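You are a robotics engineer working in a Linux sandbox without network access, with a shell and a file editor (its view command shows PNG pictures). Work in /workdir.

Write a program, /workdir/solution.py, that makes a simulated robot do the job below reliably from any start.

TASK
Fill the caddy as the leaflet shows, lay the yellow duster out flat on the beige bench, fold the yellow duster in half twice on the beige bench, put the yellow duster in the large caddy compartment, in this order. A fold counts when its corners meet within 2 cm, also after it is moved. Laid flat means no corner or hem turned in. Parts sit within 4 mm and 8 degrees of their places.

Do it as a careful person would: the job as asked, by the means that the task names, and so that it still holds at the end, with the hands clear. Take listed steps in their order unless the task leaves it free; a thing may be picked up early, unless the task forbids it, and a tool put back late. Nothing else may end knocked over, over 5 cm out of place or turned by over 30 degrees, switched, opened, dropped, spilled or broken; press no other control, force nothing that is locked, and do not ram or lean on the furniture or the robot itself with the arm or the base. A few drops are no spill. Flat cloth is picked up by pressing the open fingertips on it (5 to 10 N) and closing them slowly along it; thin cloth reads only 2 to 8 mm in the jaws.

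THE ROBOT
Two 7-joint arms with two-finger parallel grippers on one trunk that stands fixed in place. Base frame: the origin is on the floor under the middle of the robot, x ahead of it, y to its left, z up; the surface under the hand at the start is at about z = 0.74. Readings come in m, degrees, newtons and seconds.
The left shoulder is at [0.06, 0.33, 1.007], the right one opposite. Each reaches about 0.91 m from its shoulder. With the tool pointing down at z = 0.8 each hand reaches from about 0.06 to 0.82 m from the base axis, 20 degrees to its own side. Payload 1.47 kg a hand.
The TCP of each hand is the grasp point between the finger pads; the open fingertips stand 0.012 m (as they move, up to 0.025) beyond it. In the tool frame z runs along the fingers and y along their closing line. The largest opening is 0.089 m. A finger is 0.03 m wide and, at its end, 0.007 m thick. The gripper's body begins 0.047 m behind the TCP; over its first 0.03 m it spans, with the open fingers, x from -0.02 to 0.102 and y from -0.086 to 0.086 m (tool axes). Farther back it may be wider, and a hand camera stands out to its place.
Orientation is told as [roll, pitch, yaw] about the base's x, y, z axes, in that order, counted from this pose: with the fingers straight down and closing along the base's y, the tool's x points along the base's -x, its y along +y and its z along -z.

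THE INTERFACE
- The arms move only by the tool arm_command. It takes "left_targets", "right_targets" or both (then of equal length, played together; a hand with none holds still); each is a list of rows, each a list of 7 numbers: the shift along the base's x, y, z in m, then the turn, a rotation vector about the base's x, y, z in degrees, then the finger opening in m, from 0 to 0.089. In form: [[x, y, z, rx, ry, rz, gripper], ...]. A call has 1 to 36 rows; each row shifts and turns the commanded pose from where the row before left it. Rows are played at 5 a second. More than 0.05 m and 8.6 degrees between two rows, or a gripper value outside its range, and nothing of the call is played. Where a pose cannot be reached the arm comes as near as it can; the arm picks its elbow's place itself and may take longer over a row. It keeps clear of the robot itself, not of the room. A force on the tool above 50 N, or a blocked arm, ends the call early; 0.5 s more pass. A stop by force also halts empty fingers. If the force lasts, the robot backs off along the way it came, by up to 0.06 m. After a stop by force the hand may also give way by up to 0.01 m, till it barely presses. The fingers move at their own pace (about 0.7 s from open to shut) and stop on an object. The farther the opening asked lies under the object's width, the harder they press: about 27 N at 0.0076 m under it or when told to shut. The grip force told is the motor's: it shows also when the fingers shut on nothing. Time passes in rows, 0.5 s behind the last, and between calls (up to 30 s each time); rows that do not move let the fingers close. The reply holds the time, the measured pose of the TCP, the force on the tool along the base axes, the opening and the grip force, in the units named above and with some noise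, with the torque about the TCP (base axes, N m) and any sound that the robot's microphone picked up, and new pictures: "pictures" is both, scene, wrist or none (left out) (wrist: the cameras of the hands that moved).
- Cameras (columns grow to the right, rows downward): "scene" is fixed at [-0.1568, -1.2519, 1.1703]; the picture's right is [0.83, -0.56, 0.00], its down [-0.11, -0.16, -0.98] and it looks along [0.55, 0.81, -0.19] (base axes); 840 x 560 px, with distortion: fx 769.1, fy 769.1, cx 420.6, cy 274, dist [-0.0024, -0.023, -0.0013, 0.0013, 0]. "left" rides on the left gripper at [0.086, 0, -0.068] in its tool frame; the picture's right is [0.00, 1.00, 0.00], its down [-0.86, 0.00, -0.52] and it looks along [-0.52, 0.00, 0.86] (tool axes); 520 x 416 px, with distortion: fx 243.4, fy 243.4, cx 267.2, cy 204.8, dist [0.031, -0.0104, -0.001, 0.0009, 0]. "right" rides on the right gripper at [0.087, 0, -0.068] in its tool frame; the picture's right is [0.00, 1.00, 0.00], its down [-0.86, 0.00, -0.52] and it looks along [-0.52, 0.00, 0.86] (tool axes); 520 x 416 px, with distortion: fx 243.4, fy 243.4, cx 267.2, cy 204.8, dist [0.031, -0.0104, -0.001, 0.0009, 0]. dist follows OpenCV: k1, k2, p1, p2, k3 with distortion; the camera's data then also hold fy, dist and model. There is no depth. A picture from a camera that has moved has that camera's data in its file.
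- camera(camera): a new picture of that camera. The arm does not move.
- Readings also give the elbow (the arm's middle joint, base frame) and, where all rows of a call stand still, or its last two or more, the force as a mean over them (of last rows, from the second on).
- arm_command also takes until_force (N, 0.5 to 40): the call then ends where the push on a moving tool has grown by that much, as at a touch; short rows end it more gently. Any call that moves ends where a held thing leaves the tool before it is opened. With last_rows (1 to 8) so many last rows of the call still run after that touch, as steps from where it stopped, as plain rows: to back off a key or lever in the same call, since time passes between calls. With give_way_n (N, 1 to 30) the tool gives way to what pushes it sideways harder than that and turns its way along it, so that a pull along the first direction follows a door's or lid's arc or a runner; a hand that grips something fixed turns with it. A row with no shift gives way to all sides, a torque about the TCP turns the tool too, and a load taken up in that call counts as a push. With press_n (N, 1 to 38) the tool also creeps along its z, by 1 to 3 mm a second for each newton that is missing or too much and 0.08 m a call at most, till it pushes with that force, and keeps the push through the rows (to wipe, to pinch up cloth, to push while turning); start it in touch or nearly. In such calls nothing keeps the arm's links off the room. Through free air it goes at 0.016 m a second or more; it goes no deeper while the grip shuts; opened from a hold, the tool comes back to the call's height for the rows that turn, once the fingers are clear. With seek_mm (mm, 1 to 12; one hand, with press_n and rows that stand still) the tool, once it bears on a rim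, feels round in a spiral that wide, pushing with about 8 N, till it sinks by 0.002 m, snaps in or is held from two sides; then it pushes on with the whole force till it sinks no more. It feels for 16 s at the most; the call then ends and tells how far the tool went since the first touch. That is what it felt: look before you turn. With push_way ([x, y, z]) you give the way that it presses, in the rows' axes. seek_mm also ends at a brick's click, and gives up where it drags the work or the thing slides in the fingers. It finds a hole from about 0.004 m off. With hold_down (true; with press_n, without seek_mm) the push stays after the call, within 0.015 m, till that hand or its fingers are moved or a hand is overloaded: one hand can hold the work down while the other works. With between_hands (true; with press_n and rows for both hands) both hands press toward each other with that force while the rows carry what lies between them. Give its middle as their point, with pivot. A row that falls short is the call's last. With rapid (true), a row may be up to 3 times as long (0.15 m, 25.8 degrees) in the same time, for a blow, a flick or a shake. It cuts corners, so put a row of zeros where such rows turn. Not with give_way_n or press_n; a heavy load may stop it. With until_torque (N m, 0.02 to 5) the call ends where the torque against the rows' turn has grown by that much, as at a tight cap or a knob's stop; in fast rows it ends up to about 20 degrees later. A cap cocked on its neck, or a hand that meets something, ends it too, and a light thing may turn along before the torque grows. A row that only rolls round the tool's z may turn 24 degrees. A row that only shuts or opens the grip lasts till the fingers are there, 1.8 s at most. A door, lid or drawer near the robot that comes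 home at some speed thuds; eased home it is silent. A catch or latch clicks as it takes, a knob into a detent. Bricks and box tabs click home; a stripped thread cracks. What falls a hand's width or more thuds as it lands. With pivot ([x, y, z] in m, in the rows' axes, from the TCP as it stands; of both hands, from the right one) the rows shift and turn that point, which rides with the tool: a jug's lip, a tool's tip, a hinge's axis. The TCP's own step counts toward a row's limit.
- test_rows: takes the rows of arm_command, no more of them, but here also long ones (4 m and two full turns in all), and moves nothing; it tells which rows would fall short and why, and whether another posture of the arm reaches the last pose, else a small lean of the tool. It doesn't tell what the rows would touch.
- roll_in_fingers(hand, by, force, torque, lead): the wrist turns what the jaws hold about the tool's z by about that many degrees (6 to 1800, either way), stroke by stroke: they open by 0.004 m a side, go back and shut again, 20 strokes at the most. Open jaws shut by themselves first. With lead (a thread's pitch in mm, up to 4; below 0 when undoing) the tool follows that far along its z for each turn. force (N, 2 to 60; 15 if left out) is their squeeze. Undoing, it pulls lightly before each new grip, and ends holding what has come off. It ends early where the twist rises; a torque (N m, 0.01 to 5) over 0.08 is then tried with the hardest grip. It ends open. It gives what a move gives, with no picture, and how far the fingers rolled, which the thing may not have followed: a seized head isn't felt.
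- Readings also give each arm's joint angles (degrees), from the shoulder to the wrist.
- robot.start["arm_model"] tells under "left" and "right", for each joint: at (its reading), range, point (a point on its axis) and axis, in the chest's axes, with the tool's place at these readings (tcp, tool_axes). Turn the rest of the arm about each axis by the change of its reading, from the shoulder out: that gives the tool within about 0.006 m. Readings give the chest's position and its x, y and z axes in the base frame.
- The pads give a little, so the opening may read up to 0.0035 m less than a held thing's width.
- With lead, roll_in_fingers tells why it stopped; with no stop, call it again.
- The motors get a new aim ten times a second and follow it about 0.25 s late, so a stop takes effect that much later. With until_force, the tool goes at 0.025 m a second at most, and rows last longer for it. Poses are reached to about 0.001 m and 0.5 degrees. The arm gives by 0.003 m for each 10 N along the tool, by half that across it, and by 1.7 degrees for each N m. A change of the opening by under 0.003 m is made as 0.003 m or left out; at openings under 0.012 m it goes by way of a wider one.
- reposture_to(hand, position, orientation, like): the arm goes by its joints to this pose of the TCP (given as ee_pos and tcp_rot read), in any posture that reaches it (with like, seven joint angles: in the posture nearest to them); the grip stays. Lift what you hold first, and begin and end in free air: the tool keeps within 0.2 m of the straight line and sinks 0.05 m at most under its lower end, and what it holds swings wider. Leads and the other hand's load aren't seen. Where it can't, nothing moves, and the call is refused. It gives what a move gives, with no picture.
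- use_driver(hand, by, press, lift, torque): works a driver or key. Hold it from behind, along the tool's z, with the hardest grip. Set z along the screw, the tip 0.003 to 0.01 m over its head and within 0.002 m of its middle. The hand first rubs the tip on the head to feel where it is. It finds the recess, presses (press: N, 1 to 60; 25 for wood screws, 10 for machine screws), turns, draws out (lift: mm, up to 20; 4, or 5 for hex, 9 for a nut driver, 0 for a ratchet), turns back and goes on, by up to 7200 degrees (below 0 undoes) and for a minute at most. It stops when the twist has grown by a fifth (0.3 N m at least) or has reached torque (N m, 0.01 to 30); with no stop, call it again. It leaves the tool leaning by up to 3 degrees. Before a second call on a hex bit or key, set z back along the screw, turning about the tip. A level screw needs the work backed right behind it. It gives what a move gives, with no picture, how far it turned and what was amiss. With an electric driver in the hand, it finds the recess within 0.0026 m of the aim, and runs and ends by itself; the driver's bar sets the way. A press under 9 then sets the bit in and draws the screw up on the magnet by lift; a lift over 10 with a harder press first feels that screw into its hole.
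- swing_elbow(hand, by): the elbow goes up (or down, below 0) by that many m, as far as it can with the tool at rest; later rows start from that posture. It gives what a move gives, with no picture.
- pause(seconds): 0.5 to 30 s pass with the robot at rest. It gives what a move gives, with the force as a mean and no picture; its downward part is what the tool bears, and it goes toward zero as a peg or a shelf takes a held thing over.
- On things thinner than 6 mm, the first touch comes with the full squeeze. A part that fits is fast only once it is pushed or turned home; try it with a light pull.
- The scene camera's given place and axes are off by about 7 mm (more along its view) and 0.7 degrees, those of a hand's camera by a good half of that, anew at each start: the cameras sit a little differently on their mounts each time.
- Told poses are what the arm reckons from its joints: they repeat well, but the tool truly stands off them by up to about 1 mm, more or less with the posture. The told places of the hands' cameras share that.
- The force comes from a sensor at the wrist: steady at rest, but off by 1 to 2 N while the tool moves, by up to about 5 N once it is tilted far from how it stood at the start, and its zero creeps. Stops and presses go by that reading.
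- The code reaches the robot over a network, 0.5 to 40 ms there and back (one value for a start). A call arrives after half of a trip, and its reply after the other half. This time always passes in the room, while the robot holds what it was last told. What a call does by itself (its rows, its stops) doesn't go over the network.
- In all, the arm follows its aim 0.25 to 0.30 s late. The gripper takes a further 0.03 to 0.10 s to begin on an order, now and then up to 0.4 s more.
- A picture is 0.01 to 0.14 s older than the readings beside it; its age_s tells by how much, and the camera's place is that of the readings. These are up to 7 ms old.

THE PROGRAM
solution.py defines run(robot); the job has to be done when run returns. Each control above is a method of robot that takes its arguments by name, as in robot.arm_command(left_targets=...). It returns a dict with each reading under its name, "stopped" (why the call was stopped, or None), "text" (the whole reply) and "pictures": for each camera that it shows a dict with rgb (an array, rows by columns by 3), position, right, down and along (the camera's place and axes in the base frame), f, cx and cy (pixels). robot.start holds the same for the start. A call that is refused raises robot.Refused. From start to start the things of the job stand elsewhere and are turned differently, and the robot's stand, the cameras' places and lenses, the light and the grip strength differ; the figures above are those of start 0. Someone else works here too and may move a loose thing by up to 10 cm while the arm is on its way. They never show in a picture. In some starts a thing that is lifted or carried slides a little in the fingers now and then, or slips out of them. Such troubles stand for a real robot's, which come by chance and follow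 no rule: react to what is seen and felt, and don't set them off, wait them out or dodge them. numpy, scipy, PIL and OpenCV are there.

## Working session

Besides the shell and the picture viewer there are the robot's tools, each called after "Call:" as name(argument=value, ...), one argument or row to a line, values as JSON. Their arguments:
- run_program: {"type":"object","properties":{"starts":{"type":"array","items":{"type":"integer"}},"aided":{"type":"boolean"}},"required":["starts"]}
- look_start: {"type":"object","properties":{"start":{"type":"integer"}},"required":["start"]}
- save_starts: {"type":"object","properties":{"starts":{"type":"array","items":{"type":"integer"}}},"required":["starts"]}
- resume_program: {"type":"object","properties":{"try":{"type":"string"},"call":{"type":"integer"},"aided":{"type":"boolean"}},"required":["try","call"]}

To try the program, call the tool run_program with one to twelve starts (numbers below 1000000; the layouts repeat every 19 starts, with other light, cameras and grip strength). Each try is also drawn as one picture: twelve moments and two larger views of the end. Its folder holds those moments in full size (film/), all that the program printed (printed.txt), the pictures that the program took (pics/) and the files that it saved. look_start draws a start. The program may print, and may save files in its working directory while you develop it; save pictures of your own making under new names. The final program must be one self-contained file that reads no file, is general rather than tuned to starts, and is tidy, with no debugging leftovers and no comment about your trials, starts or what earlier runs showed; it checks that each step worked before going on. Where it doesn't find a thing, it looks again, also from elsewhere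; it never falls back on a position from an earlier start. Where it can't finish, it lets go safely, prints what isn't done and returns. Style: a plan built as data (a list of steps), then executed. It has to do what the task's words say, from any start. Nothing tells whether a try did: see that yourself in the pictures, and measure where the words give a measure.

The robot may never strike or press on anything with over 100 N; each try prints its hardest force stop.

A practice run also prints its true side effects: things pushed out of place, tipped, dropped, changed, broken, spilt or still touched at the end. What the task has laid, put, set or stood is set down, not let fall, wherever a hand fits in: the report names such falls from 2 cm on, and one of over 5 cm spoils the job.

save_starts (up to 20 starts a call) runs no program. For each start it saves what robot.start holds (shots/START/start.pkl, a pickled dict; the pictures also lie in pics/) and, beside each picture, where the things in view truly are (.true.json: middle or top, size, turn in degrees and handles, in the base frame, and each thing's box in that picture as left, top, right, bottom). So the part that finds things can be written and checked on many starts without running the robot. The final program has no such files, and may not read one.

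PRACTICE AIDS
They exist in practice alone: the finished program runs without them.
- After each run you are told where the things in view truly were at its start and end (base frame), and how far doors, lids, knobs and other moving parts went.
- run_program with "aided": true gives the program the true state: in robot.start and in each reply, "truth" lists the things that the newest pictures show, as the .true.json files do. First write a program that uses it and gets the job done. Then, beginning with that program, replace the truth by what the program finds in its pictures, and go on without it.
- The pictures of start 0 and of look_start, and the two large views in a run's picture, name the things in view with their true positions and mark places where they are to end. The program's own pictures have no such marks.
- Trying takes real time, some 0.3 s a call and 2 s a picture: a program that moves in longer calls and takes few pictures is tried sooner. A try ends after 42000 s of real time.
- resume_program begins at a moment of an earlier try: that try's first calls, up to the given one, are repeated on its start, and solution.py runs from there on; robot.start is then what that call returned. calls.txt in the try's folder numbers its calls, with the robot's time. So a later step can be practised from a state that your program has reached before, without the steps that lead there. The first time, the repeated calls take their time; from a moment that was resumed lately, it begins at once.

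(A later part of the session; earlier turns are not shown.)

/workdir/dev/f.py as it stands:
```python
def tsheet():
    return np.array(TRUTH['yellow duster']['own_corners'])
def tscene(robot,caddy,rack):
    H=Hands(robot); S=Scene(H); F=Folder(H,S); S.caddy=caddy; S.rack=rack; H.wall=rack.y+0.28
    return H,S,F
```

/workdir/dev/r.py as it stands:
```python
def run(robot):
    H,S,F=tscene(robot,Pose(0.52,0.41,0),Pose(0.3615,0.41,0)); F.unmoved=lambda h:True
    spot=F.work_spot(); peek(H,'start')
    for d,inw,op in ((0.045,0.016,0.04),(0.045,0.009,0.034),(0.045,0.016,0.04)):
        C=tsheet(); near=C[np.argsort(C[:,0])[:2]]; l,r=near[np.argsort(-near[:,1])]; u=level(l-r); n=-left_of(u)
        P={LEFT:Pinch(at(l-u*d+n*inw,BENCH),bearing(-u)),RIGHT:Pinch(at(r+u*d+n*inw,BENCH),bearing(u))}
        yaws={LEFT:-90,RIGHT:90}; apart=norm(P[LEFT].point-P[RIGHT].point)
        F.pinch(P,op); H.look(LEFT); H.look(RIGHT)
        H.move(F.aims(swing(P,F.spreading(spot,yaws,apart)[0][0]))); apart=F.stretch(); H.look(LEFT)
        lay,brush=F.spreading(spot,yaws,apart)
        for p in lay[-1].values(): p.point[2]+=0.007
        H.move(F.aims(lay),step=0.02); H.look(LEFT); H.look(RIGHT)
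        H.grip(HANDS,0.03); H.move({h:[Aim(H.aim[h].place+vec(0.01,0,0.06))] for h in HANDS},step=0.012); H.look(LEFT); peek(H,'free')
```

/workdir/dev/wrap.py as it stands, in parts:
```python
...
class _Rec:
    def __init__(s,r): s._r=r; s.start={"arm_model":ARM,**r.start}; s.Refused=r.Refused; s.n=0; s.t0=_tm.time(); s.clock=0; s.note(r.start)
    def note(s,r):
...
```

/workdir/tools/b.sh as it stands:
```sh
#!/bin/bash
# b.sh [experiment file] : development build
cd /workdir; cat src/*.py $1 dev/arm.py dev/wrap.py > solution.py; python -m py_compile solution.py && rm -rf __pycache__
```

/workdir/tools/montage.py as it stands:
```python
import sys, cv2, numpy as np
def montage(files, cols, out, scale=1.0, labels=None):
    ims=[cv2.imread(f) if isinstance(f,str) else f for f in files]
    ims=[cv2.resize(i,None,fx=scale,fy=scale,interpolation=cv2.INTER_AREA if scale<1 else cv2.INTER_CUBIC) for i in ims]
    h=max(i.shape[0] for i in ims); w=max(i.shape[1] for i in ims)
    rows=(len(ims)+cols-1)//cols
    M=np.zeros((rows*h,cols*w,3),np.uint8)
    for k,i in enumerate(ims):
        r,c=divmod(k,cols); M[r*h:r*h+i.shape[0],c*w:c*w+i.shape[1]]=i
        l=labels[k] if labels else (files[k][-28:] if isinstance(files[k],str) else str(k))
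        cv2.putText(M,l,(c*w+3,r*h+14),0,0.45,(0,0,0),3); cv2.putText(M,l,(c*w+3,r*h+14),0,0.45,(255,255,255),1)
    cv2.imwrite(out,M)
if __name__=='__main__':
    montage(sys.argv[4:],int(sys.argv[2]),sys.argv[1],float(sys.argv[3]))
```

```bash
cd /workdir && cat src/70_sheet.py src/80_duster.py
```

```text
# ---------------------------------------------------------------- seeing the duster

SIDE = 0.3
STRIDE = 0.002


def yellowness(view, bare):
    """For each pixel, from 0 on the bench to 1 on the duster; `bare` are points that mostly lie on bare bench."""
    warm, blue = view.smooth[..., :2].mean(2), view.smooth[..., 2]
    pixels = view.project(bare)
    tints = view.sample(blue / (warm + 1), pixels)[view.shows(pixels) & (view.sample(warm, pixels) > 50)]
    tints = tints[(tints > 0.55) & (tints < 1.0)]
    expected = warm * (np.median(tints) if len(tints) else 0.75)
    return np.clip((expected - blue) / (expected + 10) / 0.6, 0, 1)


def line_through(points):
    """The middle of the points, their line's direction from first to last, and how far they stray from it."""
    middle = points.mean(0)
    _, spreads, axes = np.linalg.svd(points - middle, full_matrices=False)
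    return middle, axes[0] * np.sign(axes[0] @ (points[-1] - points[0])), spreads[1] / math.sqrt(len(points))


def crossing(first, second):
    (start, along, _), (other, other_along, _) = first, second
    return start + along * (left_of(other_along) @ (other - start)) / (left_of(other_along) @ along)


@dataclass
class Spot:
    """A place on the outline to take the duster by, and how much it looks like a true corner."""
    index: int
    point: np.ndarray
    before: np.ndarray
    after: np.ndarray
    inward: np.ndarray
    merit: float = 0.0

    def pinch(self, hem, side):
        """The pinch beside the spot, with its pleat along the hem that leads to the other hand."""
        if not self.merit:
            return Pinch(at(self.point + 0.018 * self.inward, BENCH), bearing(hem))
        inward = left_of(hem) * np.sign(left_of(hem) @ self.inward)
        along = 0.018 + 0.016 * np.clip((hem @ side) / max(inward @ side, 0.3), -0.5, 1.0)
        return Pinch(at(self.point + 0.016 * inward + along * hem, BENCH), bearing(hem))


class Sheet:
    """The duster's outline, anticlockwise, with how far from flat on the bench each point of it is."""

    def __init__(self, views, centre, z=BENCH + 0.001):
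        self.points = grid(centre, (0.32, 0.36), 0.001, z)
        shares = [self.yellow_in(view) for view in views]
        least, most = (np.nan_to_num(pick.reduce(shares)) for pick in (np.fmin, np.fmax))
        labels, _ = ndimage.label(ndimage.binary_opening(least > 0.5, iterations=2))
        sizes = np.bincount(labels.ravel(), minlength=2)[1:]
        self.area = sizes.max() * 1e-6
        if self.area < 0.004:
            return
        self.inside = ndimage.binary_fill_holes(ndimage.binary_dilation(labels == 1 + sizes.argmax(), iterations=4)
                                                & (least > 0.5))
        self.area, self.centre = self.inside.sum() * 1e-6, self.points[self.inside].mean(0)
        self.trace()
        around = self.outline + 0.004 * self.outward
        self.whole = (np.any([view.shows(view.project(around)) for view in views], 0).all()
                      and np.isfinite(self.beside(least, [0.004])).all())
        self.raised = np.clip(self.beside(most - least, np.arange(-0.002, 0.02, 0.001)), 0, 1).sum(1) * 0.001
        self.square_up()

    def yellow_in(self, view):
        """How yellow the view shows each point of the map; not a number where it is hidden or dark."""
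        pixels = view.project(self.points)
        shown = view.shows(pixels) & (view.sample(view.light, pixels) > 25)
        return np.where(shown, view.sample(yellowness(view, self.points[::10, ::10]), pixels), np.nan)

    def still_in(self, view):
        """Whether the view shows the duster where it was."""
        return (self.yellow_in(view)[ndimage.binary_erosion(self.inside, iterations=9)] < 0.3).sum() < 300

    def trace(self):
        contours, _ = cv2.findContours(self.inside.astype(np.uint8), cv2.RETR_EXTERNAL, cv2.CHAIN_APPROX_NONE)
        cells = max(contours, key=len)[:, 0]
        ring = ndimage.gaussian_filter1d(self.points[cells[:, 1], cells[:, 0]], 1.5, axis=0, mode="wrap")
        ring = np.concatenate([ring, ring[:1]])
        run = np.concatenate([[0], np.cumsum(np.linalg.norm(np.diff(ring, axis=0), axis=1))])
        self.outline = np.column_stack([np.interp(np.arange(0, run[-1], STRIDE), run, axis) for axis in ring.T])
        along = np.roll(self.outline, -3, 0) - np.roll(self.outline, 3, 0)
        self.outward = np.cross(along, UP) / np.maximum(np.linalg.norm(along, axis=1, keepdims=True), 1e-9)

    def beside(self, image, offsets):
        """A map's values at those distances outside each point of the outline."""
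        spots = self.outline[:, None] + self.outward[:, None] * np.asarray(offsets)[:, None]
        cells = (spots - self.points[0, 0])[..., :2] / 0.001
        return ndimage.map_coordinates(image, np.moveaxis(cells, -1, 0), order=1, cval=np.nan)

    def stretch(self, start, end):
        """The indices of the outline from one to the other."""
        return np.arange(start, start + (end - start) % len(self.outline) + 1) % len(self.outline)

    def spots(self):
        """The outline's corners, and points at even steps between them."""
        ring, arm = self.outline, round(0.024 / STRIDE)
        back, ahead = (np.roll(ring, side * arm, 0) - ring for side in (1, -1))
        angles = np.degrees(np.arctan2(np.cross(ahead, back)[:, 2], (ahead * back).sum(1))) % 360
        sharp = (angles == ndimage.minimum_filter1d(angles, 2 * arm, mode="wrap")) & (angles < 135)
        spots = [Spot(k, ring[k], level(back[k]), level(ahead[k]), -self.outward[k])
                 for k in range(0, len(ring), arm) if angles[k] < 200]
        for k in np.flatnonzero(sharp):
            sides = self.stretch(k - 18, k - 3), self.stretch(k + 3, k + 18)
            before, after = (line_through(ring[side]) for side in sides)
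            angle = math.degrees(math.acos(np.clip(-before[1] @ after[1], -1, 1)))
            point = crossing(before, after) if 30 < angle < 150 else ring[k]
            blunt = norm(point - ring[k])
            raised = float(np.nanmean(self.raised[self.stretch(k - 15, k + 15)]))
            merit = 1 / (1 + ((angle - 90) / 18) ** 2 + (blunt / 0.006) ** 2 + (raised / 0.005) ** 2
                         + ((before[2] + after[2]) / 0.0015) ** 2)
            spots.append(Spot(int(k), point if blunt < 0.005 else ring[k], -before[1], after[1], -self.outward[k], merit))
        return spots

    def pairs(self):
        """Pairs of spots, the second anticlockwise of the first, with the likeliest ends of one near hem first."""
        options = []
        for first, second in permutations(self.spots(), 2):
            between, apart = self.stretch(first.index, second.index), norm(second.point - first.point)
            if 0.13 < apart < 0.315 and len(between) * STRIDE < 0.33:
                flat, far = np.mean(self.raised[between] < 0.004), first.point[0] + second.point[0]
                options.append((first.merit + second.merit + 0.3 * flat + apart - far, first, second))
        return [option[1:] for option in sorted(options, key=lambda option: -option[0])]

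    def square_up(self):
        """Fits four straight sides: their corners and lengths, the outline's worst stray and the corners' curl."""
        rough = cv2.boxPoints(cv2.minAreaRect(np.float32(self.outline[:, :2] * 1000))) / 1000
        ends = sorted(int(np.argmin(np.linalg.norm(self.outline[:, :2] - corner, axis=1))) for corner in rough)
        sides = [self.outline[self.stretch(start, end)] for start, end in zip(ends, np.roll(ends, -1))]
        self.corners, self.stray = self.outline[ends], 1.0
        if min(map(len, sides)) >= 20:
            lines = [line_through(side[3:-3]) for side in sides]
            self.corners = np.array([crossing(lines[k - 1], lines[k]) for k in range(4)])
            strays = [np.abs((side - middle) @ left_of(along)).max() for side, (middle, along, _) in zip(sides, lines)]
            self.stray = max(*strays, *np.linalg.norm(self.corners - self.outline[ends], axis=1) / 2)
        self.sides = np.linalg.norm(np.roll(self.corners, -1, 0) - self.corners, axis=1)
        self.curls = np.array([self.raised[self.stretch(end - 10, end + 10)].mean() for end in ends])

    def measures(self, length, width, stray):
        """Whether the outline is a clean rectangle with sides within those bounds."""
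        pairs = sorted(self.sides.reshape(2, 2).T, key=sum)
        return self.stray < stray and all(low < side < high for (low, high), pair in zip((width, length), pairs)
                                          for side in pair)

    def side_facing(self, way):
        """The pose of the middle of the side that faces that way, with x across the duster, and how far across it is."""
        middles = (self.corners + np.roll(self.corners, -1, 0)) / 2
        spans = np.roll(middles, 2, 0) - middles
        k = np.argmin([level(span) @ way for span in spans])
        return Pose(*middles[k, :2], bearing(spans[k])), norm(spans[k])


# ---------------------------------------------------------------- handling the duster

HEM_PINCH, FOLD_PINCH = 0.04, 0.05
HANGING, HALF_HANGING = 0.273, 0.139
OVERHANG = 0.025
COMPARTMENT = Pose(0, 0.054, 0)


@dataclass
class Pinch:
    """Where a hand's fingertips are, and the tool's yaw: the pleat between them runs along it."""
    point: np.ndarray
    yaw: float

    def moved(self, offset):
        return Pinch(self.point + offset, self.yaw)


def swing(start, end, count=6):
    """Stages from one to the other, rising first; a pair of hands turns about its middle."""
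    stages, middles = [], [np.mean([pinch.point for pinch in ends.values()], 0) for ends in (start, end)]
    for share in np.linspace(0, 1, count + 1)[1:]:
        late = share ** 1.5
        middle = middles[0] + (middles[1] - middles[0]) * vec(late, late, share ** 0.7)
        stages.append({})
        for hand in start:
            before, after = start[hand].point - middles[0], end[hand].point - middles[1]
            arm = heading(bearing(before) + late * wrap(bearing(after) - bearing(before)))
            stages[-1][hand] = Pinch(middle + arm * (norm(before) + late * (norm(after) - norm(before))),
                                     start[hand].yaw + late * (end[hand].yaw - start[hand].yaw))
    return stages


def laying(end, curve):
    """Stages that draw hanging cloth onto the bench, away from the robot; the curve is (way still to go, height)."""
    return [{hand: pinch.moved(vec(-back, 0, height)) for hand, pinch in end.items()} for back, height in curve]


WHOLE_CURVE = ((0.373, 0.298), (0.313, 0.265), (0.243, 0.243), (0.041, 0.046), (0.0, 0.005))
HALF_CURVE = ((0.25, 0.153), (0.19, 0.128), (0.139, 0.112), (0.1, 0.09), (0.019, 0.022), (0.0, 0.005))


def edgewise(hand, side, x, height, tilt, opening=0.0):
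    """The aim that puts the nearer pad's front edge at x of the side's frame, with the fingers tilted toward its x."""
    ahead = heading(side.yaw)
    lean = turn(-left_of(ahead) * tilt)
    axes = lean @ tool(side.yaw + (90 if hand == LEFT else -90))
    middle = side.world((x, 0, BENCH + height)) + lean @ ahead * max(opening, 0.004) / 2
    return Aim(middle - axes[:, 2] * tip_length(opening), axes, opening)


def scooping(hand, side, over):
    """Aims that bring one finger under a side that overhangs the bench so far, raise it and shut the other on it."""
    way = [(-0.012, 0.09, 30), (-0.008, 0.003, 30), (0.012, -0.031, 30), (over - 0.006, -0.012, 33),
           (over - 0.004, 0.004, 38), (over + 0.002, 0.009, 40)]
    return ([edgewise(hand, side, *stage, OPEN) for stage in way],
            [edgewise(hand, side, over + 0.002, 0.01, 40, opening)
             for opening in (0.07, 0.055, 0.04, 0.028, 0.016, 0.006, 0, 0, 0)])


def turning_over(hand, side, over, length):
    """Aims that carry a held side over in an arc, so that it falls onto the opposite one."""
    start, end = over, length - over - 0.02
    return [edgewise(hand, side, start + (end - start) * (1 - math.cos(math.pi * share)) / 2,
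                     0.01 + 0.004 * share + 0.095 * math.sin(math.pi * share), 40 * (1 - share))
            for share in np.linspace(0.1, 1, 10)]


class Folder:
    """Spreads, folds and stows the duster."""

    def __init__(self, hands, scene):
        self.hands = hands
        self.scene = scene
        self.centre = self.sheet = None

    def see(self):
        """Finds the duster's outline, from above and from three sides."""
        hands = self.hands
        hands.rise(LEFT)
        hands.park(RIGHT)
        centre = self.work_spot() if self.centre is None else self.centre
        for attempt in range(4):
            views = [hands.look_from(LEFT, *self.viewpoint(centre, 180, 0))]
            sheet = Sheet(views, centre)
            if sheet.area < 0.004:
                centre = self.work_spot() + vec(0, 0.25, 0) * (-1) ** attempt
                continue
            centre = at(sheet.centre, BENCH)
            views += [hands.look_from(LEFT, *self.viewpoint(centre, yaw, 32)) for yaw in (90, 215, 335)]
            sheet, self.centre = Sheet(views, centre), centre
            log('SEE',round(sheet.area/0.09,3),sheet.whole,round(sheet.stray,4),np.round(sheet.sides*1000),np.round(sheet.curls*1000),tcloth())
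            if sheet.whole:
                self.sheet = sheet
                return sheet
        raise Trouble("the duster was not found")

    def viewpoint(self, target, yaw, slant):
        """The reachable pose nearest to one that looks at the target along that heading and slant."""
        options = []
        for change, less, nearer in product((0, 20, -20), (0, 8, 16, 24), (0, 0.05, 0.1, 0.15, 0.25)):
            eye = target + 0.4 * UP - heading(yaw + change) * (0.4 * math.tan(math.radians(slant - less)) - 0.06)
            axes = tool(yaw + change, min(max(CAMERA_TILT - slant + less, 0), 40))
            place = eye - axes @ CAMERA_IN_TOOL + nearer * level(SHOULDER[LEFT] - eye)
            options.append((abs(change) / 40 + less / 8 + nearer / 0.04, place, axes))
        for _, place, axes in sorted(options, key=lambda option: option[0]):
            if self.hands.posture(LEFT, place, axes) is not None:
                return place, axes
        raise Trouble("the duster lies out of sight")

    def fingertips(self, hand, pinch, opening=0.0, most=32):
        """The aim that puts the fingertips there, leaning no more than reach needs; or None."""
        for lean in range(0, most + 1, 4):
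            axes = leaning(pinch.yaw, -left_of(level(pinch.point - SHOULDER[hand])) * lean)
            place = pinch.point - axes[:, 2] * tip_length(opening) + UP * abs(axes[2, 1]) * (opening / 2 + 0.004)
            if self.hands.posture(hand, place, axes, opening) is not None:
                return Aim(place, axes)
        return None

    def aims(self, stages, opening=0.0, most=32):
        """Each hand's aims through the stages; None if any of them is out of reach or too near to something."""
< truncated lines 281-304 >
...)
        if not all(self.unmoved(hand) for hand in pinches):
            return False
        hands.move({hand: [Aim(aim.place + UP * 0.07, aim.axes, opening), aim] for hand, aim in low.items()}, step=0.03)
        hands.move({hand: [Aim()] * 3 + [Aim(opening=0.0)] * 3 for hand in pinches}, press_n=7)
        log('PINCH',[hands.width(h) for h in pinches],[np.round((hands.place(h)-low[h].place)*1000,1) for h in pinches])
        return self.holds(pinches)

    def unmoved(self, hand):
        ok = self.sheet.still_in(self.hands.look(hand))
        if not ok: log('MOVED',hand,tcloth())
        return ok

    def holds(self, hands):
        return all(self.hands.width(hand) > 0.0012 for hand in hands)

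    def release(self, hands, opening):
        self.hands.move({hand: [Aim(opening=opening)] * 3 + [Aim(self.hands.aim[hand].place + UP * 0.06)]
                         for hand in hands}, step=0.03)

    def stretch(self):
        """Moves the hands apart until the cloth between them is taut; tells how far apart they are then."""
        hands = self.hands
        left, right = (hands.aim[hand].place for hand in HANDS)
        way = level(left - right)
        more = way * (0.36 - norm(left - right)) / 2
        hands.move({LEFT: [Aim(left + more)], RIGHT: [Aim(right - more)]}, step=0.002, until_force=2.5)
        hands.move({hand: [Aim(hands.aim[hand].place - side * 0.002 * way)] for hand, side in zip(HANDS, (1, -1))})
        log('STRETCH',round(norm(hands.place(LEFT) - hands.place(RIGHT)),4))
        return norm(hands.aim[LEFT].place - hands.aim[RIGHT].place)

    def spreading(self, spot, yaws, apart):
        """The stages that lay the duster out on the spot, and those that then brush its far hem over."""
        end = {hand: Pinch(spot + vec(HANGING - SIDE / 2, side * apart / 2, 0), yaws[hand])
               for hand, side in zip(HANDS, (1, -1))}
        brush = [{hand: pinch.moved(vec(ahead, 0, up)) for hand, pinch in end.items()}
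                 for ahead, up in ((0.0, 0.008), (0.07, 0.008), (0.06, 0.06))]
        return laying(end, WHOLE_CURVE), brush

    def work_spot(self):
        """The middle of a free square of bench on which both hands can spread the duster."""
        for back, aside in sorted(product((0, 0.04, 0.08), np.arange(0, 0.3, 0.02)), key=sum):
            spot = vec(max(self.scene.edge + 0.19, 0.5) + back, -aside, BENCH)
            lay, brush = self.spreading(spot, {LEFT: -90, RIGHT: 90}, SIDE)
            if np.abs(self.scene.obstacles() - spot)[:, :2].max(1).min() > SIDE / 2 + 0.04:
                if self.aims(lay) and self.aims(brush, 0.06):
                    return spot
        raise Trouble("there is no room to spread the duster")

    def ways_to_open(self, sheet, spot):
        """Yields pinches on the outline, best first, with the hands' yaws once aloft and their aims on the way up."""
        for first, second in sheet.pairs()[:200]:
            ends = first.pinch(first.after, first.before), second.pinch(second.before, second.after)
            for (left, right), flips in product((ends, ends[::-1]), product((0, 180), repeat=2)):
                axis, apart = bearing(left.point - right.point), norm(left.point - right.point)
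                pinches = {hand: Pinch(one.point, one.yaw + flip) for hand, one, flip in zip(HANDS, (left, right), flips)}
                yaws = {hand: pinches[hand].yaw + wrap(90 - axis) + wrap(axis + facing - one.yaw)
                        for hand, one, facing in zip(HANDS, (left, right), (180, 0))}
                if abs(wrap(90 - axis)) < 110 and self.aims([pinches], HEM_PINCH, 0):
                    lift = self.aims(swing(pinches, self.spreading(spot, yaws, apart)[0][0]))
                    if lift and self.aims(self.spreading(spot, yaws, HANGING)[0]):
                        log('PAIR',round(first.merit,2),round(second.merit,2),round(apart,3),round(axis),flips,tnear(first.point),tnear(second.point))
                        yield pinches, yaws, lift

    def open_out(self, sheet):
        """Takes the duster by two places on its outline, stretches it in the air and lays it down again."""
        hands, spot = self.hands, self.work_spot()
        pinches, yaws, lift = next(self.ways_to_open(sheet, spot), (None,) * 3)
        if pinches is None:
            raise Trouble("the duster cannot be reached")
        apart = norm(pinches[LEFT].point - pinches[RIGHT].point)
        if self.pinch(pinches, HEM_PINCH) and hands.move(lift):
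            apart = self.stretch()
        if hands.place(LEFT)[2] > BENCH + 0.06:
            lay, brush = self.spreading(spot, yaws, apart)
            hands.move(self.aims(lay), step=0.02)
            hands.grip(HANDS, 0.06)
            hands.move(self.aims(brush, 0.06), step=0.012)
            self.centre = spot
        else:
            self.release(HANDS, HEM_PINCH)

    def lies_flat(self, leeway):
        sheet = self.sheet
        return (sheet.measures((0.297, 0.32), (0.297, 0.32), 0.007 + 0.001 * leeway)
                and sheet.curls.max() < 0.006 + 0.002 * leeway)

    def spread(self):
        """Lays the duster out flat on the work spot."""
        for attempt in range(10):
            sheet = self.see()
            if self.lies_flat(min(attempt, 5)) and norm(sheet.centre - self.work_spot()) < 0.06:
                return
            self.open_out(sheet)
        raise Trouble("the duster does not lie flat")

    def ways_to_halve(self):
        """Yields pinches at both ends of the duster's middle line, and the hands' aims from there on."""
        side, width = self.sheet.side_facing(heading(90))
        places = [side.world((x, 0, BENCH)) for x in (0.019, width - 0.019)]
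        for most, ahead, flips in product((0, 8, 16, 24), (0, 0.04, 0.08, 0.12), product((0, 180), repeat=2)):
            middle = vec(self.scene.edge + 0.245 + ahead, self.work_spot()[1], BENCH)
            pinches, end = {}, {}
            for hand, place, sign, flip in zip(HANDS, places, (1, -1), flips):
                yaw = flip - 90 * sign
                pinches[hand] = Pinch(place, yaw + wrap(side.yaw + 90))
                end[hand] = Pinch(middle + vec(0, sign * (width / 2 - 0.019), 0), yaw)
            lay = laying(end, HALF_CURVE)
            paths = self.aims([pinches], FOLD_PINCH, 0) and self.aims(swing(pinches, lay[0], 4) + lay[1:], 0.0, most)
            if paths:
                log('HALVE',most,ahead,flips,pinches,end)
                yield pinches, paths, middle - vec(SIDE / 4, 0, 0)

    def halve(self):
        """Lifts the flat duster by its middle line, so that the halves hang together, and lays it down."""
        pinches, paths, centre = next(self.ways_to_halve(), (None,) * 3)
        if pinches is None:
            raise Trouble("the duster cannot be reached to fold it")
        if self.pinch(pinches, FOLD_PINCH) and self.hands.move(paths, step=0.017):
            self.centre = centre
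        self.release(HANDS, 0.02)
        ok=self.see().measures((0.285, 0.32), (0.135, 0.165), 0.012)
        peek(self.hands,'halved')
        if not ok:
            raise Trouble("the first fold is not true")

    def reaches(self, hand, aims):
        return all(self.hands.posture(hand, aim.place, aim.axes, aim.opening) is not None for aim in aims)

    def hover(self, hand, aim):
        """Brings one hand to the aim and the other out of the way; tells whether the duster still lies as seen."""
        hands = self.hands
        hands.park(RIGHT if hand == LEFT else LEFT)
        hands.rise(hand, aim.place[2])
        hands.travel(hand, aim.place, aim.axes)
        hands.grip([hand], OPEN, 2)
        return self.unmoved(hand)

    def slide(self, start, goal):
        """Presses the open fingertips on the duster at one pose and drags it to another."""
        hands, twist, options = self.hands, wrap(goal.yaw - start.yaw), []
        for hand, yaw, around in product(HANDS, (90, -90, 0, 180), (0, 360, -360)):
            stages = [Aim(at(start.centre + share * (goal.centre - start.centre), BENCH + 0.004 + tip_length(OPEN)),
                          tool(start.yaw + yaw + share * (twist + around)), OPEN) for share in np.linspace(0, 1, 7)]
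            if abs(twist + around) < 200:
                postures = [hands.posture(hand, aim.place, aim.axes) for aim in stages]
                if all(joints is not None for joints in postures) and np.abs(np.diff(postures, axis=0)).max() < 90:
                    options.append((np.abs(postures)[:, 6].max() + 100 * (hand == RIGHT) + 50 * (yaw % 180 == 0),
                                    hand, stages))
        if not options:
            raise Trouble("the duster cannot be reached to slide it")
        _, hand, stages = min(options, key=lambda option: option[0])
        log('SLIDE',hand,start,goal,yaw_and_lean(stages[0].axes)[0])
        if self.hover(hand, replace(stages[0], place=stages[0].place + UP * 0.14)):
            hands.go(hand, Aim(stages[0].place + UP * 0.008), step=0.03)
            hands.move({hand: [Aim()] * 8}, press_n=3)
            for aim in stages:
                aim.place[2] = hands.aim[hand].place[2]
            hands.go(hand, *stages[1:], step=0.008, spin=5, press_n=3)
            hands.shift(hand, UP * 0.08)
            self.centre = at(goal.centre, BENCH)
            return True
        return False

    def bring_to_edge(self, way, y):
        """Slides the duster until its side that faces that way overhangs the bench; gives that side and its span."""
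        for _ in range(5):
            side, length = self.sheet.side_facing(way)
            log('SIDE',side,round(length,4),round(self.scene.edge-side.x,4))
            if abs(self.scene.edge - side.x - OVERHANG) < 0.004 and abs(side.yaw) < 3 and abs(side.y - y) < 0.02:
                return side, length
            middle, area = Pose(length / 2, 0, 0), self.sheet.area
            if self.slide(side.then(middle), Pose(self.scene.edge - OVERHANG, y, 0).then(middle)):
                way = heading(180)
            if abs(self.see().area / area - 1) > 0.1:
                break
        raise Trouble("the duster did not slide to the bench's edge")

    def station(self, length, hands):
        """The hand and the y at which a side can be taken at the bench's edge and carried that far over."""
        for hand, y in product(hands, np.arange(0.02, -0.2, -0.02)):
            side = Pose(self.scene.edge - OVERHANG, y, 0)
            room = np.linalg.norm((self.scene.obstacles() - side.world((length / 2, 0, 0)))[:, :2], axis=1).min()
            aims = scooping(hand, side, OVERHANG)[0] + turning_over(hand, side, OVERHANG, length)
            if room > math.hypot(length / 2, SIDE / 4) + 0.025 and self.reaches(hand, aims):
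                return hand, y
        raise Trouble("the bench's edge cannot be reached")

    def take_side(self, way, least, hands):
        """Grips a side through all its layers, at least that thick; gives the hand, the side, its overhang and span."""
        hand, y = self.station(self.sheet.side_facing(way)[1], hands)
        for _ in range(3):
            side, length = self.bring_to_edge(way, y)
            peek(self.hands,'edge')
            way, over = heading(180), self.scene.edge - side.x
            scoop, shut = scooping(hand, side, over)
            if self.hover(hand, scoop[0]):
                if self.hands.go(hand, *scoop[1:3], step=0.02) and self.hands.go(hand, *scoop[3:], *shut, step=0.008):
                    log('TAKE',hand,self.hands.width(hand),self.hands.squeeze(hand)); self.hands.look(hand)
                    if self.hands.width(hand) > least:
                        return hand, side, over, length
                    self.hands.go(hand, *shut[4::-1], scoop[-1])
                self.hands.shift(hand, vec(-0.03, 0, 0.06), step=0.01)
            self.see()
        raise Trouble("the duster's side could not be gripped")

    def let_fall_flat(self, hand):
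        """Opens a little and draws the fingers up, so that the side held upright falls flat."""
        self.hands.grip([hand], 0.021)
        self.hands.shift(hand, UP * 0.05, step=0.01)

    def quarter(self):
        """Takes one end of the once folded duster and lays it on the other."""
        way = max(heading(180), heading(270), key=lambda way: self.sheet.side_facing(way)[1])
        hand, side, over, length = self.take_side(way, 0.0022, HANDS)
        self.hands.go(hand, *turning_over(hand, side, over, length), step=0.015)
        log('LAID',self.hands.width(hand)); self.hands.look(hand)
        self.let_fall_flat(hand)
        self.centre = side.world((0.75 * length, 0, BENCH))
        crease, span = self.see().side_facing(heading(180))
        log('QUARTER',side.sees(crease),round(span,4),round(length,4)); peek(self.hands,'quartered')
        if not self.sheet.measures((0.135, 0.168), (0.13, 0.168), 0.012):
            raise Trouble("the second fold is not true")

    def stowing(self, over, length):
        """Aims that lower the hanging duster at the compartment's far wall and lay it toward the near one."""
        side, hang = self.scene.caddy.then(COMPARTMENT).then(Pose(-length / 2, 0, 0)), length - over
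        way = [(-0.06, hang + 0.085), (length - 0.04, hang + 0.075), (length - 0.03, hang + 0.03),
               (length - 0.008, hang + 0.008)]
        way += [(length - 0.003 - (hang - 0.003) * math.sin(angle), 0.021 + (hang - 0.021) * math.cos(angle))
                for angle in np.radians((5, 25, 45, 65, 90))]
        aims = []
        for x, height in way:
            options = (edgewise(LEFT, side, x, height, tilt) for tilt in range(10, 55, 3))
            aims.append(next((aim for aim in options if self.reaches(LEFT, [aim])), None))
        if None in aims:
            raise Trouble("the large compartment cannot be reached")
        return aims

    def stow(self):
        """Takes the folded duster by its open side and lays it in the large compartment."""
        hands, scene = self.hands, self.scene
        _, side, over, length = self.take_side(heading(0), 0.0036, [LEFT])
        lift = [edgewise(LEFT, side, over + x, height, tilt)
                for x, height, tilt in ((0.01, 0.05, 35), (0.05, 0.12, 20), (0.09, 0.2, 10))]
        aims = self.stowing(over, length)
        log('STOW',[round(norm(yaw_and_lean(a.axes)[1])) for a in aims])
        front = Aim(vec(lift[-1].place[0], *aims[0].place[1:]))
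        if hands.go(LEFT, *lift, front, aims[0], step=0.025):
            hands.wait([LEFT], 1)
            log('CADDY',scene.find_caddy([hands.look(LEFT)]),scene.caddy,tpose('caddy'),hands.width(LEFT))
            aims = self.stowing(over, length)
            hands.go(LEFT, *aims[1:3], step=0.02) and hands.go(LEFT, *aims[3:], step=0.012)
            hands.look(LEFT)
        self.let_fall_flat(LEFT)
        hands.rise(LEFT); hands.wait([LEFT],1); hands.look(LEFT); peek(hands,'stowed')
        log('INSIDE',np.round(tpose('caddy').then(COMPARTMENT).local(TRUTH['yellow duster']['centre'])*1000))
```

```bash
cd /workdir && sed -i 's/s.n=0; s.t0=/s.n=0; s.last={}; s.t0=/' dev/wrap.py && tools/b.sh "dev/f.py dev/r.py"
```

```text
(no output)
```

Call:
resume_program(
  try="026_start1",
  call=63,
  aided=true,
)

```text
start 1: the program ran to its end; ended at 186 s after 45 calls; force stops 0; side effects: none; picture: runs/048_start1/film.png
truly, at the start (base frame, m): caddy middle [0.52, 0.41, 0.765], turned -90.0 degrees; long divider middle [0.344, 0.41, 0.765], turned -90.0 degrees; short divider middle [0.379, 0.476, 0.765], turned -90.0 degrees; short divider middle [0.379, 0.344, 0.765], turned -90.0 degrees; glass spray bottle middle [0.267, 0.348, 0.816], turned -33.0 degrees; cream cleaner bottle middle [0.355, 0.6, 0.811], turned -24.0 degrees; pink sponge middle [0.293, 0.475, 0.77], turned -78.0 degrees; yellow duster middle [0.482, -0.068, 0.754], its own corners [[0.515, 0.018, 0.741], [0.594, -0.031, 0.745], [0.425, -0.22, 0.741], [0.361, 0.004, 0.741]], 40% lying open; beige bench top [0.53, -0.28, 0.74], turned -90.0 degrees; large caddy compartment top [0.52, 0.464, 0.743], turned -90.0 degrees; leaflet middle [0.734, 0.41, 0.873],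 turned -90.0 degrees
truly, at the end (base frame, m): caddy middle [0.52, 0.41, 0.765], turned -90.0 degrees; long divider middle [0.344, 0.41, 0.765], turned -90.0 degrees; short divider middle [0.379, 0.476, 0.765], turned -90.0 degrees; glass spray bottle middle [0.267, 0.348, 0.816], turned -33.0 degrees; cream cleaner bottle middle [0.355, 0.6, 0.811], turned -24.0 degrees; pink sponge middle [0.293, 0.475, 0.77], turned -78.0 degrees; yellow duster middle [0.453, -0.292, 0.748], its own corners [[0.416, -0.195, 0.741], [0.455, -0.319, 0.741], [0.622, -0.328, 0.745], [0.355, -0.282, 0.765]], 46% lying open; beige bench top [0.53, -0.28, 0.74], turned -90.0 degrees; large caddy compartment top [0.52, 0.464, 0.743], turned -90.0 degrees
CRASH TypeError("'NoneType' object is not iterable")
```

```bash
cd /workdir && cut -c1-330 runs/048_start1/log.txt | tail -70; sed -n 115,150p src/80_duster.py
```

```text
  #1 camera scene peek
PEEK start open 1.0 top 0.748 gaps [303, 303, 301, 304, 436, 421] [[-153, 156, 0], [-150, -148, 4], [153, -154, 0], [151, 147, 7]]
  #2 119s/4 travel<pinch l:[0.3724 0.0249 0.9542] [ -0.2 -0.1 -89.5] F[-0.2 -0.1 0.1] T[ 0.03 -0.03 -0.01] w0.0603 j[38, -5, 6, 125, 1, 60, 134]
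  #3 122s/6 travel<pinch r:[ 0.3744 -0.2152 0.9544] [ 0.2 -0.1 90.5] F[0.3 0.2 0. ] T[-0.03 0.04 0. ] w0.0596 j[19, -26, 1, 144, 1, 62, 109]
  #4 124s/8 pinch l:[0.3721 0.0112 0.7682] [ -0.2 -0.1 -89.6] F[ 0.2 -0.4 -0.1] T[ 0.07 0.01 -0.02] w0.0405 j[44, 16, 2, 134, -1, 30, 136] r:[ 0.3744 -0.2018 0.7683] [ 0.2 -0.1 90.5] F[0.2 0. 0.3] T[-0.01 0.03 0. ] w0.0396 j[18, 1, 4, 156, 0, 24, 111]
  #5 126s/14 pinch l:[0.3741 0.0093 0.7656] [ 0.3 -0.2 -89.5] F[ 0.4 -1.  5.8] T[-0.04 -0.08 0. ] w0.0024 j[44, 17, 2, 134, -1, 29, 137] r:[ 0.3764 -0.2011 0.7662] [-0.5 -0.1 90.4] F[0.3 0.1 7. ] T[-0.04 -0.06 0. ] w0.0024 j[18, 2, 4, 156, 0, 22, 112]
PINCH [0.0024, 0.0024] [array([ 1.7, -1.9, -2.8]), array([ 1.8,  0.7, -2.2])]
  #6 camera left 
  #7 camera right 
  #8 129s/26  l:[0.2481 0.0087 1.0581] [ -0.4  0.3 -90. ] F[ 0.3 -0.4 -0.2] T[-0.02 0.01 -0.02] w0.0024 j[48, -21, 10, 122, 4, 79, 146] r:[ 0.2476 -0.2072 1.059 ] [ 0.3 0.1 90.4] F[ 0.  0.5 -0.3] T[ 0.02 -0.02 -0.01] w0.0024 j[22, -51, 7, 141, 5, 90, 116]
  #9 131s/30 stretch l:[0.2483 0.0098 1.0585] [ -0.4  0.2 -90. ] F[-0.1 -2.3 -0.4] T[-0.03 -0.04 -0.02] w0.0024 j[48, -21, 10, 122, 4, 79, 146] r:[ 0.2482 -0.2086 1.0594] [ 0.3 0. 90.4] F[-0.1 2.1 0. ] T[ 0.06 -0.04 0. ] w0.0024 j[22, -51, 7, 141, 5, 90, 115] stopped in row 3 (left hand): the force on the tool changed by as much
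  #10 131s/33 stretch l:[0.2479 0.0083 1.0585] [ -0.4  0.3 -90. ] F[-0.1 -0.3 -0.2] T[ 0.03 -0.04 -0.02] w0.0024 j[48, -21, 10, 122, 4, 79, 146] r:[ 0.2483 -0.2071 1.0589] [ 0.3 0.1 90.4] F[-0.2 0.3 0.2] T[-0.02 -0.05 0. ] w0.0024 j[22, -51, 7, 141, 5, 90, 116]
STRETCH 0.2154
  #11 camera left 
  #12 138s/56  l:[0.6239 0.0076 0.7777] [ 0.2  0. -90. ] F[-0.2 0. -0.1] T[-0.02 -0.05 -0.02] w0.0024 j[30, 48, -1, 79, 1, 53, 120] r:[ 0.6238 -0.2077 0.7764] [ 0.1 0.1 89.9] F[0. 0.4 0.1] T[-0.06 -0.02 0. ] w0.0024 j[12, 35, 1, 102, 0, 44, 103]
  #13 camera left 
  #14 camera right 
  #15 140s/61 grip l:[0.6239 0.0076 0.7777] [ 0.2  0. -90. ] F[ 0. -0.2 -0.2] T[ 0.03 0.  -0.01] w0.0295 j[30, 48, -1, 79, 1, 53, 120] r:[ 0.6238 -0.2077 0.7764] [ 0.1 0.1 89.9] F[ 0.  0.1 -0.2] T[-0.03 0.  -0.01] w0.0295 j[12, 35, 1, 102, 0, 44, 103]
  #16 142s/63  l:[0.6341 0.0073 0.8374] [ 0.2  0. -90. ] F[-0.1 0. -0.2] T[ 0.  -0.01 -0.01] w0.0295 j[30, 45, -1, 74, 1, 62, 119] r:[ 0.6338 -0.2076 0.8371] [ 0.  0.1 89.9] F[0. 0.2 0.1] T[-0.04 0.  0. ] w0.0295 j[12, 30, 0, 98, 0, 52, 102]
  #17 camera left 
  #18 camera scene peek
PEEK free open 0.82 top 0.758 gaps [300, 201, 303, 210, 372, 358] [[110, 151, 9], [96, -149, 10], [-105, -152, 0], [-100, 151, 0]]
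  #19 143s/65 rise<pinch l:[0.6337 0.0069 0.9504] [ 0.2  0. -90. ] F[-0.4 -0.4 -0.4] T[ 0.06 -0.07 -0.01] w0.0295 j[30, 41, -2, 62, 1, 77, 119]
  #20 145s/66 travel<pinch l:[0.4072 0.0174 0.9548] [ 0.1  0. -90.9] F[ 0. -0.3 -0.1] T[ 0.05 -0.02 -0.01] w0.0295 j[40, 0, 2, 119, 0, 61, 131]
  #21 146s/67 rise<pinch r:[ 0.6341 -0.2075 0.9498] [ 0.1 0.1 89.9] F[-0.2 -0.3 -0.4] T[ 0.03 -0.01 0.01] w0.0295 j[12, 24, 0, 89, 0, 68, 102]
  #22 148s/68 travel<pinch r:[ 0.4027 -0.2226 0.9544] [ 0.  0.1 89.3] F[ 0. -0.2 0.2] T[0.02 0.  0. ] w0.0295 j[15, -21, 3, 140, 1, 61, 107]
  #23 150s/70 pinch l:[0.407 0.0037 0.7695] [ 0.  0. -90.9] F[ 0. -0.1 -0.1] T[ 0.02 -0.02 -0.02] w0.0336 j[40, 20, 3, 127, -2, 32, 134] r:[ 0.4036 -0.2091 0.7688] [ 0.  0. 88.8] F[-0.1 0. -0.2] T[-0.01 -0.01 0.01] w0.0336 j[14, 5, 5, 151, -1, 24, 111]
  #24 153s/81 pinch l:[0.4081 0.0019 0.7664] [ 0.3 -0.3 -91. ] F[-0.9 -0.5 6.8] T[-0.02 0.  -0.02] w0.0 j[40, 21, 3, 127, -2, 32, 134] r:[ 0.4047 -0.2079 0.7671] [-0.3 -0.1 88.9] F[-0.9 1.2 7.2] T[0.05 0.05 0.01] w0.0032 j[14, 5, 5, 151, -1, 24, 111]
PINCH [0.0, 0.0032] [array([ 0.8, -2. , -2.5]), array([ 1. ,  1.3, -1.8])]
  #25 camera left 
  #26 camera right 
  #27 157s/92  l:[0.2503 0.0087 1.0576] [ -0.3  0.1 -89.9] F[-0.2 0. -0.2] T[ 0.01 -0.05 -0.01] w0.0 j[45, -21, 12, 122, 4, 78, 145] r:[ 0.2487 -0.2075 1.0593] [ 0.4 0.2 89.9] F[ 0. -0.1 -0.4] T[ 0.01 0.  -0.01] w0.0024 j[19, -51, 8, 141, 6, 90, 115]
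  #28 165s/109 stretch l:[0.25  0.0801 1.057 ] [ -0.3  0.1 -90. ] F[-0.1 -0.4 -0.2] T[ 0.05 -0.02 -0.02] w0.0 j[45, -32, 6, 131, 3, 81, 139] r:[ 0.2488 -0.2803 1.0593] [ 0.4 0.2 89.9] F[ 0.  0.2 -0.1] T[-0.02 0.  0. ] w0.0024 j[17, -57, -1, 144, -1, 94, 106]
  #29 166s/111 stretch l:[0.2493 0.0786 1.0573] [ -0.3  0.1 -90. ] F[ 0.2 -0.3 -0.2] T[ 0.05 0.02 -0.02] w0.0 j[45, -32, 6, 131, 3, 81, 140] r:[ 0.249 -0.2779 1.0592] [ 0.4 0.3 89.9] F[ 0.2 -0.1 -0.2] T[0.01 0.04 0. ] w0.0024 j[17, -57, -1, 144, -1, 93, 107]
STRETCH 0.3565
  #30 camera left 
  #31 172s/124  l:[0.6228 0.0779 0.7761] [ 0.  0.3 -90. ] F[-0.1 0. -0.1] T[ 0.  -0.04 -0.01] w0.0 j[29, 42, -6, 90, 5, 49, 111] r:[ 0.6241 -0.278  0.7778] [ 0.  0. 89.9] F[-0.1 -0.1 0.1] T[0.02 0.01 0. ] w0.0024 j[13, 33, -8, 105, 7, 43, 91]
  #32 camera left 
  #33 camera right 
  #34 174s/128 grip l:[0.6226 0.0779 0.7768] [ 0.  0.3 -90. ] F[-0.1 -0.2 -0.2] T[ 0.03 -0.03 -0.01] w0.03 j[29, 42, -6, 90, 5, 49, 111] r:[ 0.6235 -0.2782 0.777 ] [ 0.1 0.1 90.4] F[-0.1 0.  0.1] T[ 0.  -0.02 0. ] w0.03 j[13, 33, -8, 105, 7, 43, 90]
  #35 175s/131  l:[0.6325 0.0784 0.8365] [ 0.  0.3 -90. ] F[ 0. -0.1 0.1] T[ 0.01 -0.02 -0.01] w0.03 j[29, 38, -7, 85, 5, 57, 111] r:[ 0.6338 -0.2781 0.8367] [ 0.1 0.1 90.4] F[-0.2 -0.3 0.3] T[ 0.03 -0.02 0. ] w0.03 j[13, 29, -9, 101, 6, 51, 91]
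  #36 camera left 
  #37 camera scene peek
PEEK free open 0.46 top 0.775 gaps [130, 167, 272, 109, 245, 109] [[-46, 86, 0], [-7, -38, 0], [160, -47, 4], [-107, -1, 24]]
  #38 177s/133 rise<pinch l:[0.6323 0.0779 0.9502] [ 0.  0.3 -90. ] F[-0.2 -0.1 0.3] T[ 0.02 -0.05 -0.01] w0.03 j[29, 32, -8, 76, 4, 73, 112]
  #39 179s/134 travel<pinch l:[ 0.4689 -0.1481 0.9544] [ -0.2  -0.1 -125. ] F[-0.1 -0.2 0. ] T[ 0.02 -0.03 -0.01] w0.03 j[49, 33, 0, 74, 0, 74, 104]
  #40 180s/135 rise<pinch r:[ 0.6338 -0.2782 0.9499] [ 0.1 0.1 90.4] F[-0.2 -0.3 -0.2] T[ 0.04 -0.03 0. ] w0.03 j[14, 22, -10, 92, 4, 67, 92]
  #41 182s/136 travel<pinch r:[ 0.3294 -0.3457 0.9542] [-0.1 0.1 54.8] F[-0.1 0.3 0. ] T[-0.05 0.  0. ] w0.0304 j[-5, -41, 1, 154, 1, 67, 121]
  #42 184s/137 pinch l:[ 0.4303 -0.2008 0.881 ] [ -0.6  -0.3 -125. ] F[ 0.1 0.5 -1.6] T[-0.03 -0.01 0. ] w0.04 j[54, 40, 1, 74, 0, 66, 110] r:[ 0.3671 -0.2905 0.8824] [ 0.5 0.1 54.8] F[-0.6 -0.1 -0.6] T[ 0.  -0.04 0. ] w0.04 j[-1, -25, 9, 156, 5, 50, 128] left hand out of reach, approached as far as the arm can: row 5 (row 5: th
  #43 186s/139 pinch l:[ 0.4313 -0.2014 0.8657] [ -0.7  -0.1 -125.1] F[0.1 0.1 0. ] T[-0.03 0.  -0.01] w0.0 j[54, 41, 1, 75, 0, 65, 110] r:[ 0.3676 -0.2913 0.8685] [ 0.3 0.2 54.8] F[-0.1 -0.4 0.1] T[0.05 0.  0.01] w0.0 j[-2, -23, 9, 157, 5, 47, 128] stops so far: 1
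PINCH [0.0, 0.0] [array([28. , 39.6, 97.3]), array([-26.3, -37. , 100.1])]
  #44 camera left 
  #45 camera right 
Traceback (most recent call last):
  File "solution.py", line 1678, in run
    try: _run(_Rec(robot))
         ~~~~^^^^^^^^^^^^^
  File "solution.py", line 1620, in run
    H.move(F.aims(swing(P,F.spreading(spot,yaws,apart)[0][0]))); apart=F.stretch(); H.look(LEFT)
    ~~~~~~^^^^^^^^^^^^^^^^^^^^^^^^^^^^^^^^^^^^^^^^^^^^^^^^^^^^^
  File "solution.py", line 293, in move
    return self.play(self.plan(paths, step, spin), **options)
                     ~~~~~~~~~^^^^^^^^^^^^^^^^^^^
  File "solution.py", line 245, in plan
    rows, state = {hand: [] for hand in paths}, {}
                                        ^^^^^
TypeError: 'NoneType' object is not iterable

PRINT CRASH TypeError("'NoneType' object is not iterable")
        for lean in range(0, most + 1, 4):
            axes = leaning(pinch.yaw, -left_of(level(pinch.point - SHOULDER[hand])) * lean)
            place = pinch.point - axes[:, 2] * tip_length(opening) + UP * abs(axes[2, 1]) * (opening / 2 + 0.004)
            if self.hands.posture(hand, place, axes, opening) is not None:
                return Aim(place, axes)
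        return None

    def aims(self, stages, opening=0.0, most=32):
        """Each hand's aims through the stages; None if any of them is out of reach or too near to something."""
        paths, obstacles = {hand: [] for hand in stages[0]}, self.scene.obstacles()
        body = np.concatenate([box(*block) for block in gripper_blocks(opening)])
        for stage in stages:
            for hand, pinch in stage.items():
                aim = self.fingertips(hand, pinch, opening, most)
                if aim is None or gripper_gaps(aim.place, aim.axes, opening, obstacles).min() < 0.008:
                    return None
                paths[hand].append(aim)
            for one, other in permutations([path[-1] for path in paths.values()], 2):
                if gripper_gaps(one.place, one.axes, opening, body @ other.axes.T + other.place).min() < 0.004:
                    return None
        return paths

    def pinch(self, pinches, opening):
        """Takes the duster at those places; tells whether each hand holds it."""
        hands = self.hands
        low = {hand: Aim(at(pinch.point, BENCH + 0.0045 + tip_length(opening)), tool(pinch.yaw))
               for hand, pinch in pinches.items()}
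        middle = np.mean([pinch.point for pinch in pinches.values()], 0)
        for hand, pinch in pinches.items():
            apart = level(pinch.point - middle) * max(0.12 - norm(pinch.point - middle), 0)
            standby = self.fingertips(hand, pinch.moved(apart + UP * (CLEAR - BENCH - 0.02)))
            hands.rise(hand)
            hands.travel(hand, standby.place, standby.axes)
        if not all(self.unmoved(hand) for hand in pinches):
            return False
        hands.move({hand: [Aim(aim.place + UP * 0.07, aim.axes, opening), aim] for hand, aim in low.items()}, step=0.03)
```

```bash
cd /workdir && cat tools/hand.py tools/peeks.py tools/views.py; python tools/views.py 4 0.8 048_start1:6,7,11,13,14,17,25,26
```

```text
# hand.py cols RUN[:k,k] : middle crops of the hand pictures
exec(open('/workdir/tools/lib.py').read())
ims=[];labs=[]
for run in sys.argv[2:]:
    run,*idx=run.split(':')
    rs=[r for r in load(run).values() if r['cam']!='scene']
    for k,r in enumerate(rs):
        if idx and k not in eval('['+idx[0]+']'): continue
        ims.append(u8(r['pic']['rgb'][90:340,107:427],1.15)); labs.append(f"{run[:3]}#{r['n']} k{k} w{r['reading'].get(r['cam']+'_grip_width')}")
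montage(ims,int(sys.argv[1]),'/workdir/viz/m.png',1.0,labs)
# peeks.py cols RUN[:k,k] ... : crops of the scene pictures round the duster
exec(open('/workdir/tools/lib.py').read())
ims=[];labs=[]
for run in sys.argv[2:]:
    run,*idx=run.split(':')
    rs=[r for r in load(run).values() if r['cam']=='scene']
    for k,r in enumerate(rs):
        if idx and k not in eval('['+idx[0]+']'): continue
        p=r['pic']; t=[t for t in r['truth'] or [] if t['name']=='yellow duster']
        if not t: continue
        v=View(p,np.zeros(6),[]); c=np.mean(t[0]['own_corners'],0); c[2]=(c[2]+t[0]['top_z'])/2
        cx,cy=v.project(c); im=p['rgb'][:,:,::-1]
        x0,y0=min(max(int(cx)-120,0),600),min(max(int(cy)-85,0),410)
        ims.append(cv2.resize(im[y0:y0+150,x0:x0+240],None,fx=2.2,fy=2.2,interpolation=cv2.INTER_CUBIC)); labs.append(f"{run.split('start')[1]}#{r['n']} k{k}")
montage(ims,int(sys.argv[1]),'/workdir/viz/m.png',1.0,labs)
import sys,glob,pickle,cv2,os,numpy as np
sys.path.insert(0,'/workdir/tools')
from montage import montage
def load(run):
    """run like '016_start4' -> dict call -> record with picture"""
    d={}
    for f in sorted(glob.glob(f'/workdir/runs/{run}/v_*.pkl')):
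        r=pickle.load(open(f,'rb')); n=int(f[-8:-4]); r['n']=n
        g=sorted(glob.glob(f'/workdir/runs/{run}/pics/*.png'))[3+len(d):]
        if 'rgb' not in r['pic']: r['pic']['rgb']=cv2.imread(g[0])[:,:,::-1].copy()
        d[n]=r
    return d
if __name__=='__main__':
    cols=int(sys.argv[1]); sc=float(sys.argv[2]); ims=[];labs=[]
    for a in sys.argv[3:]:
        run,*idx=a.split(':'); d=load(run)
        for n in (eval('['+idx[0]+']') if idx else d):
            if n not in d: continue
            i=d[n]['pic']['rgb'][:,:,::-1].copy()
            if d[n]['cam']=='scene': i=cv2.resize(i,(624,416),interpolation=cv2.INTER_AREA)[:,52:572]
            ims.append(i); labs.append(f"{run.split('start')[1]}#{n} {d[n]['tag'][:28]}")
    montage(ims,cols,'/workdir/viz/m.png',sc,labs)
```

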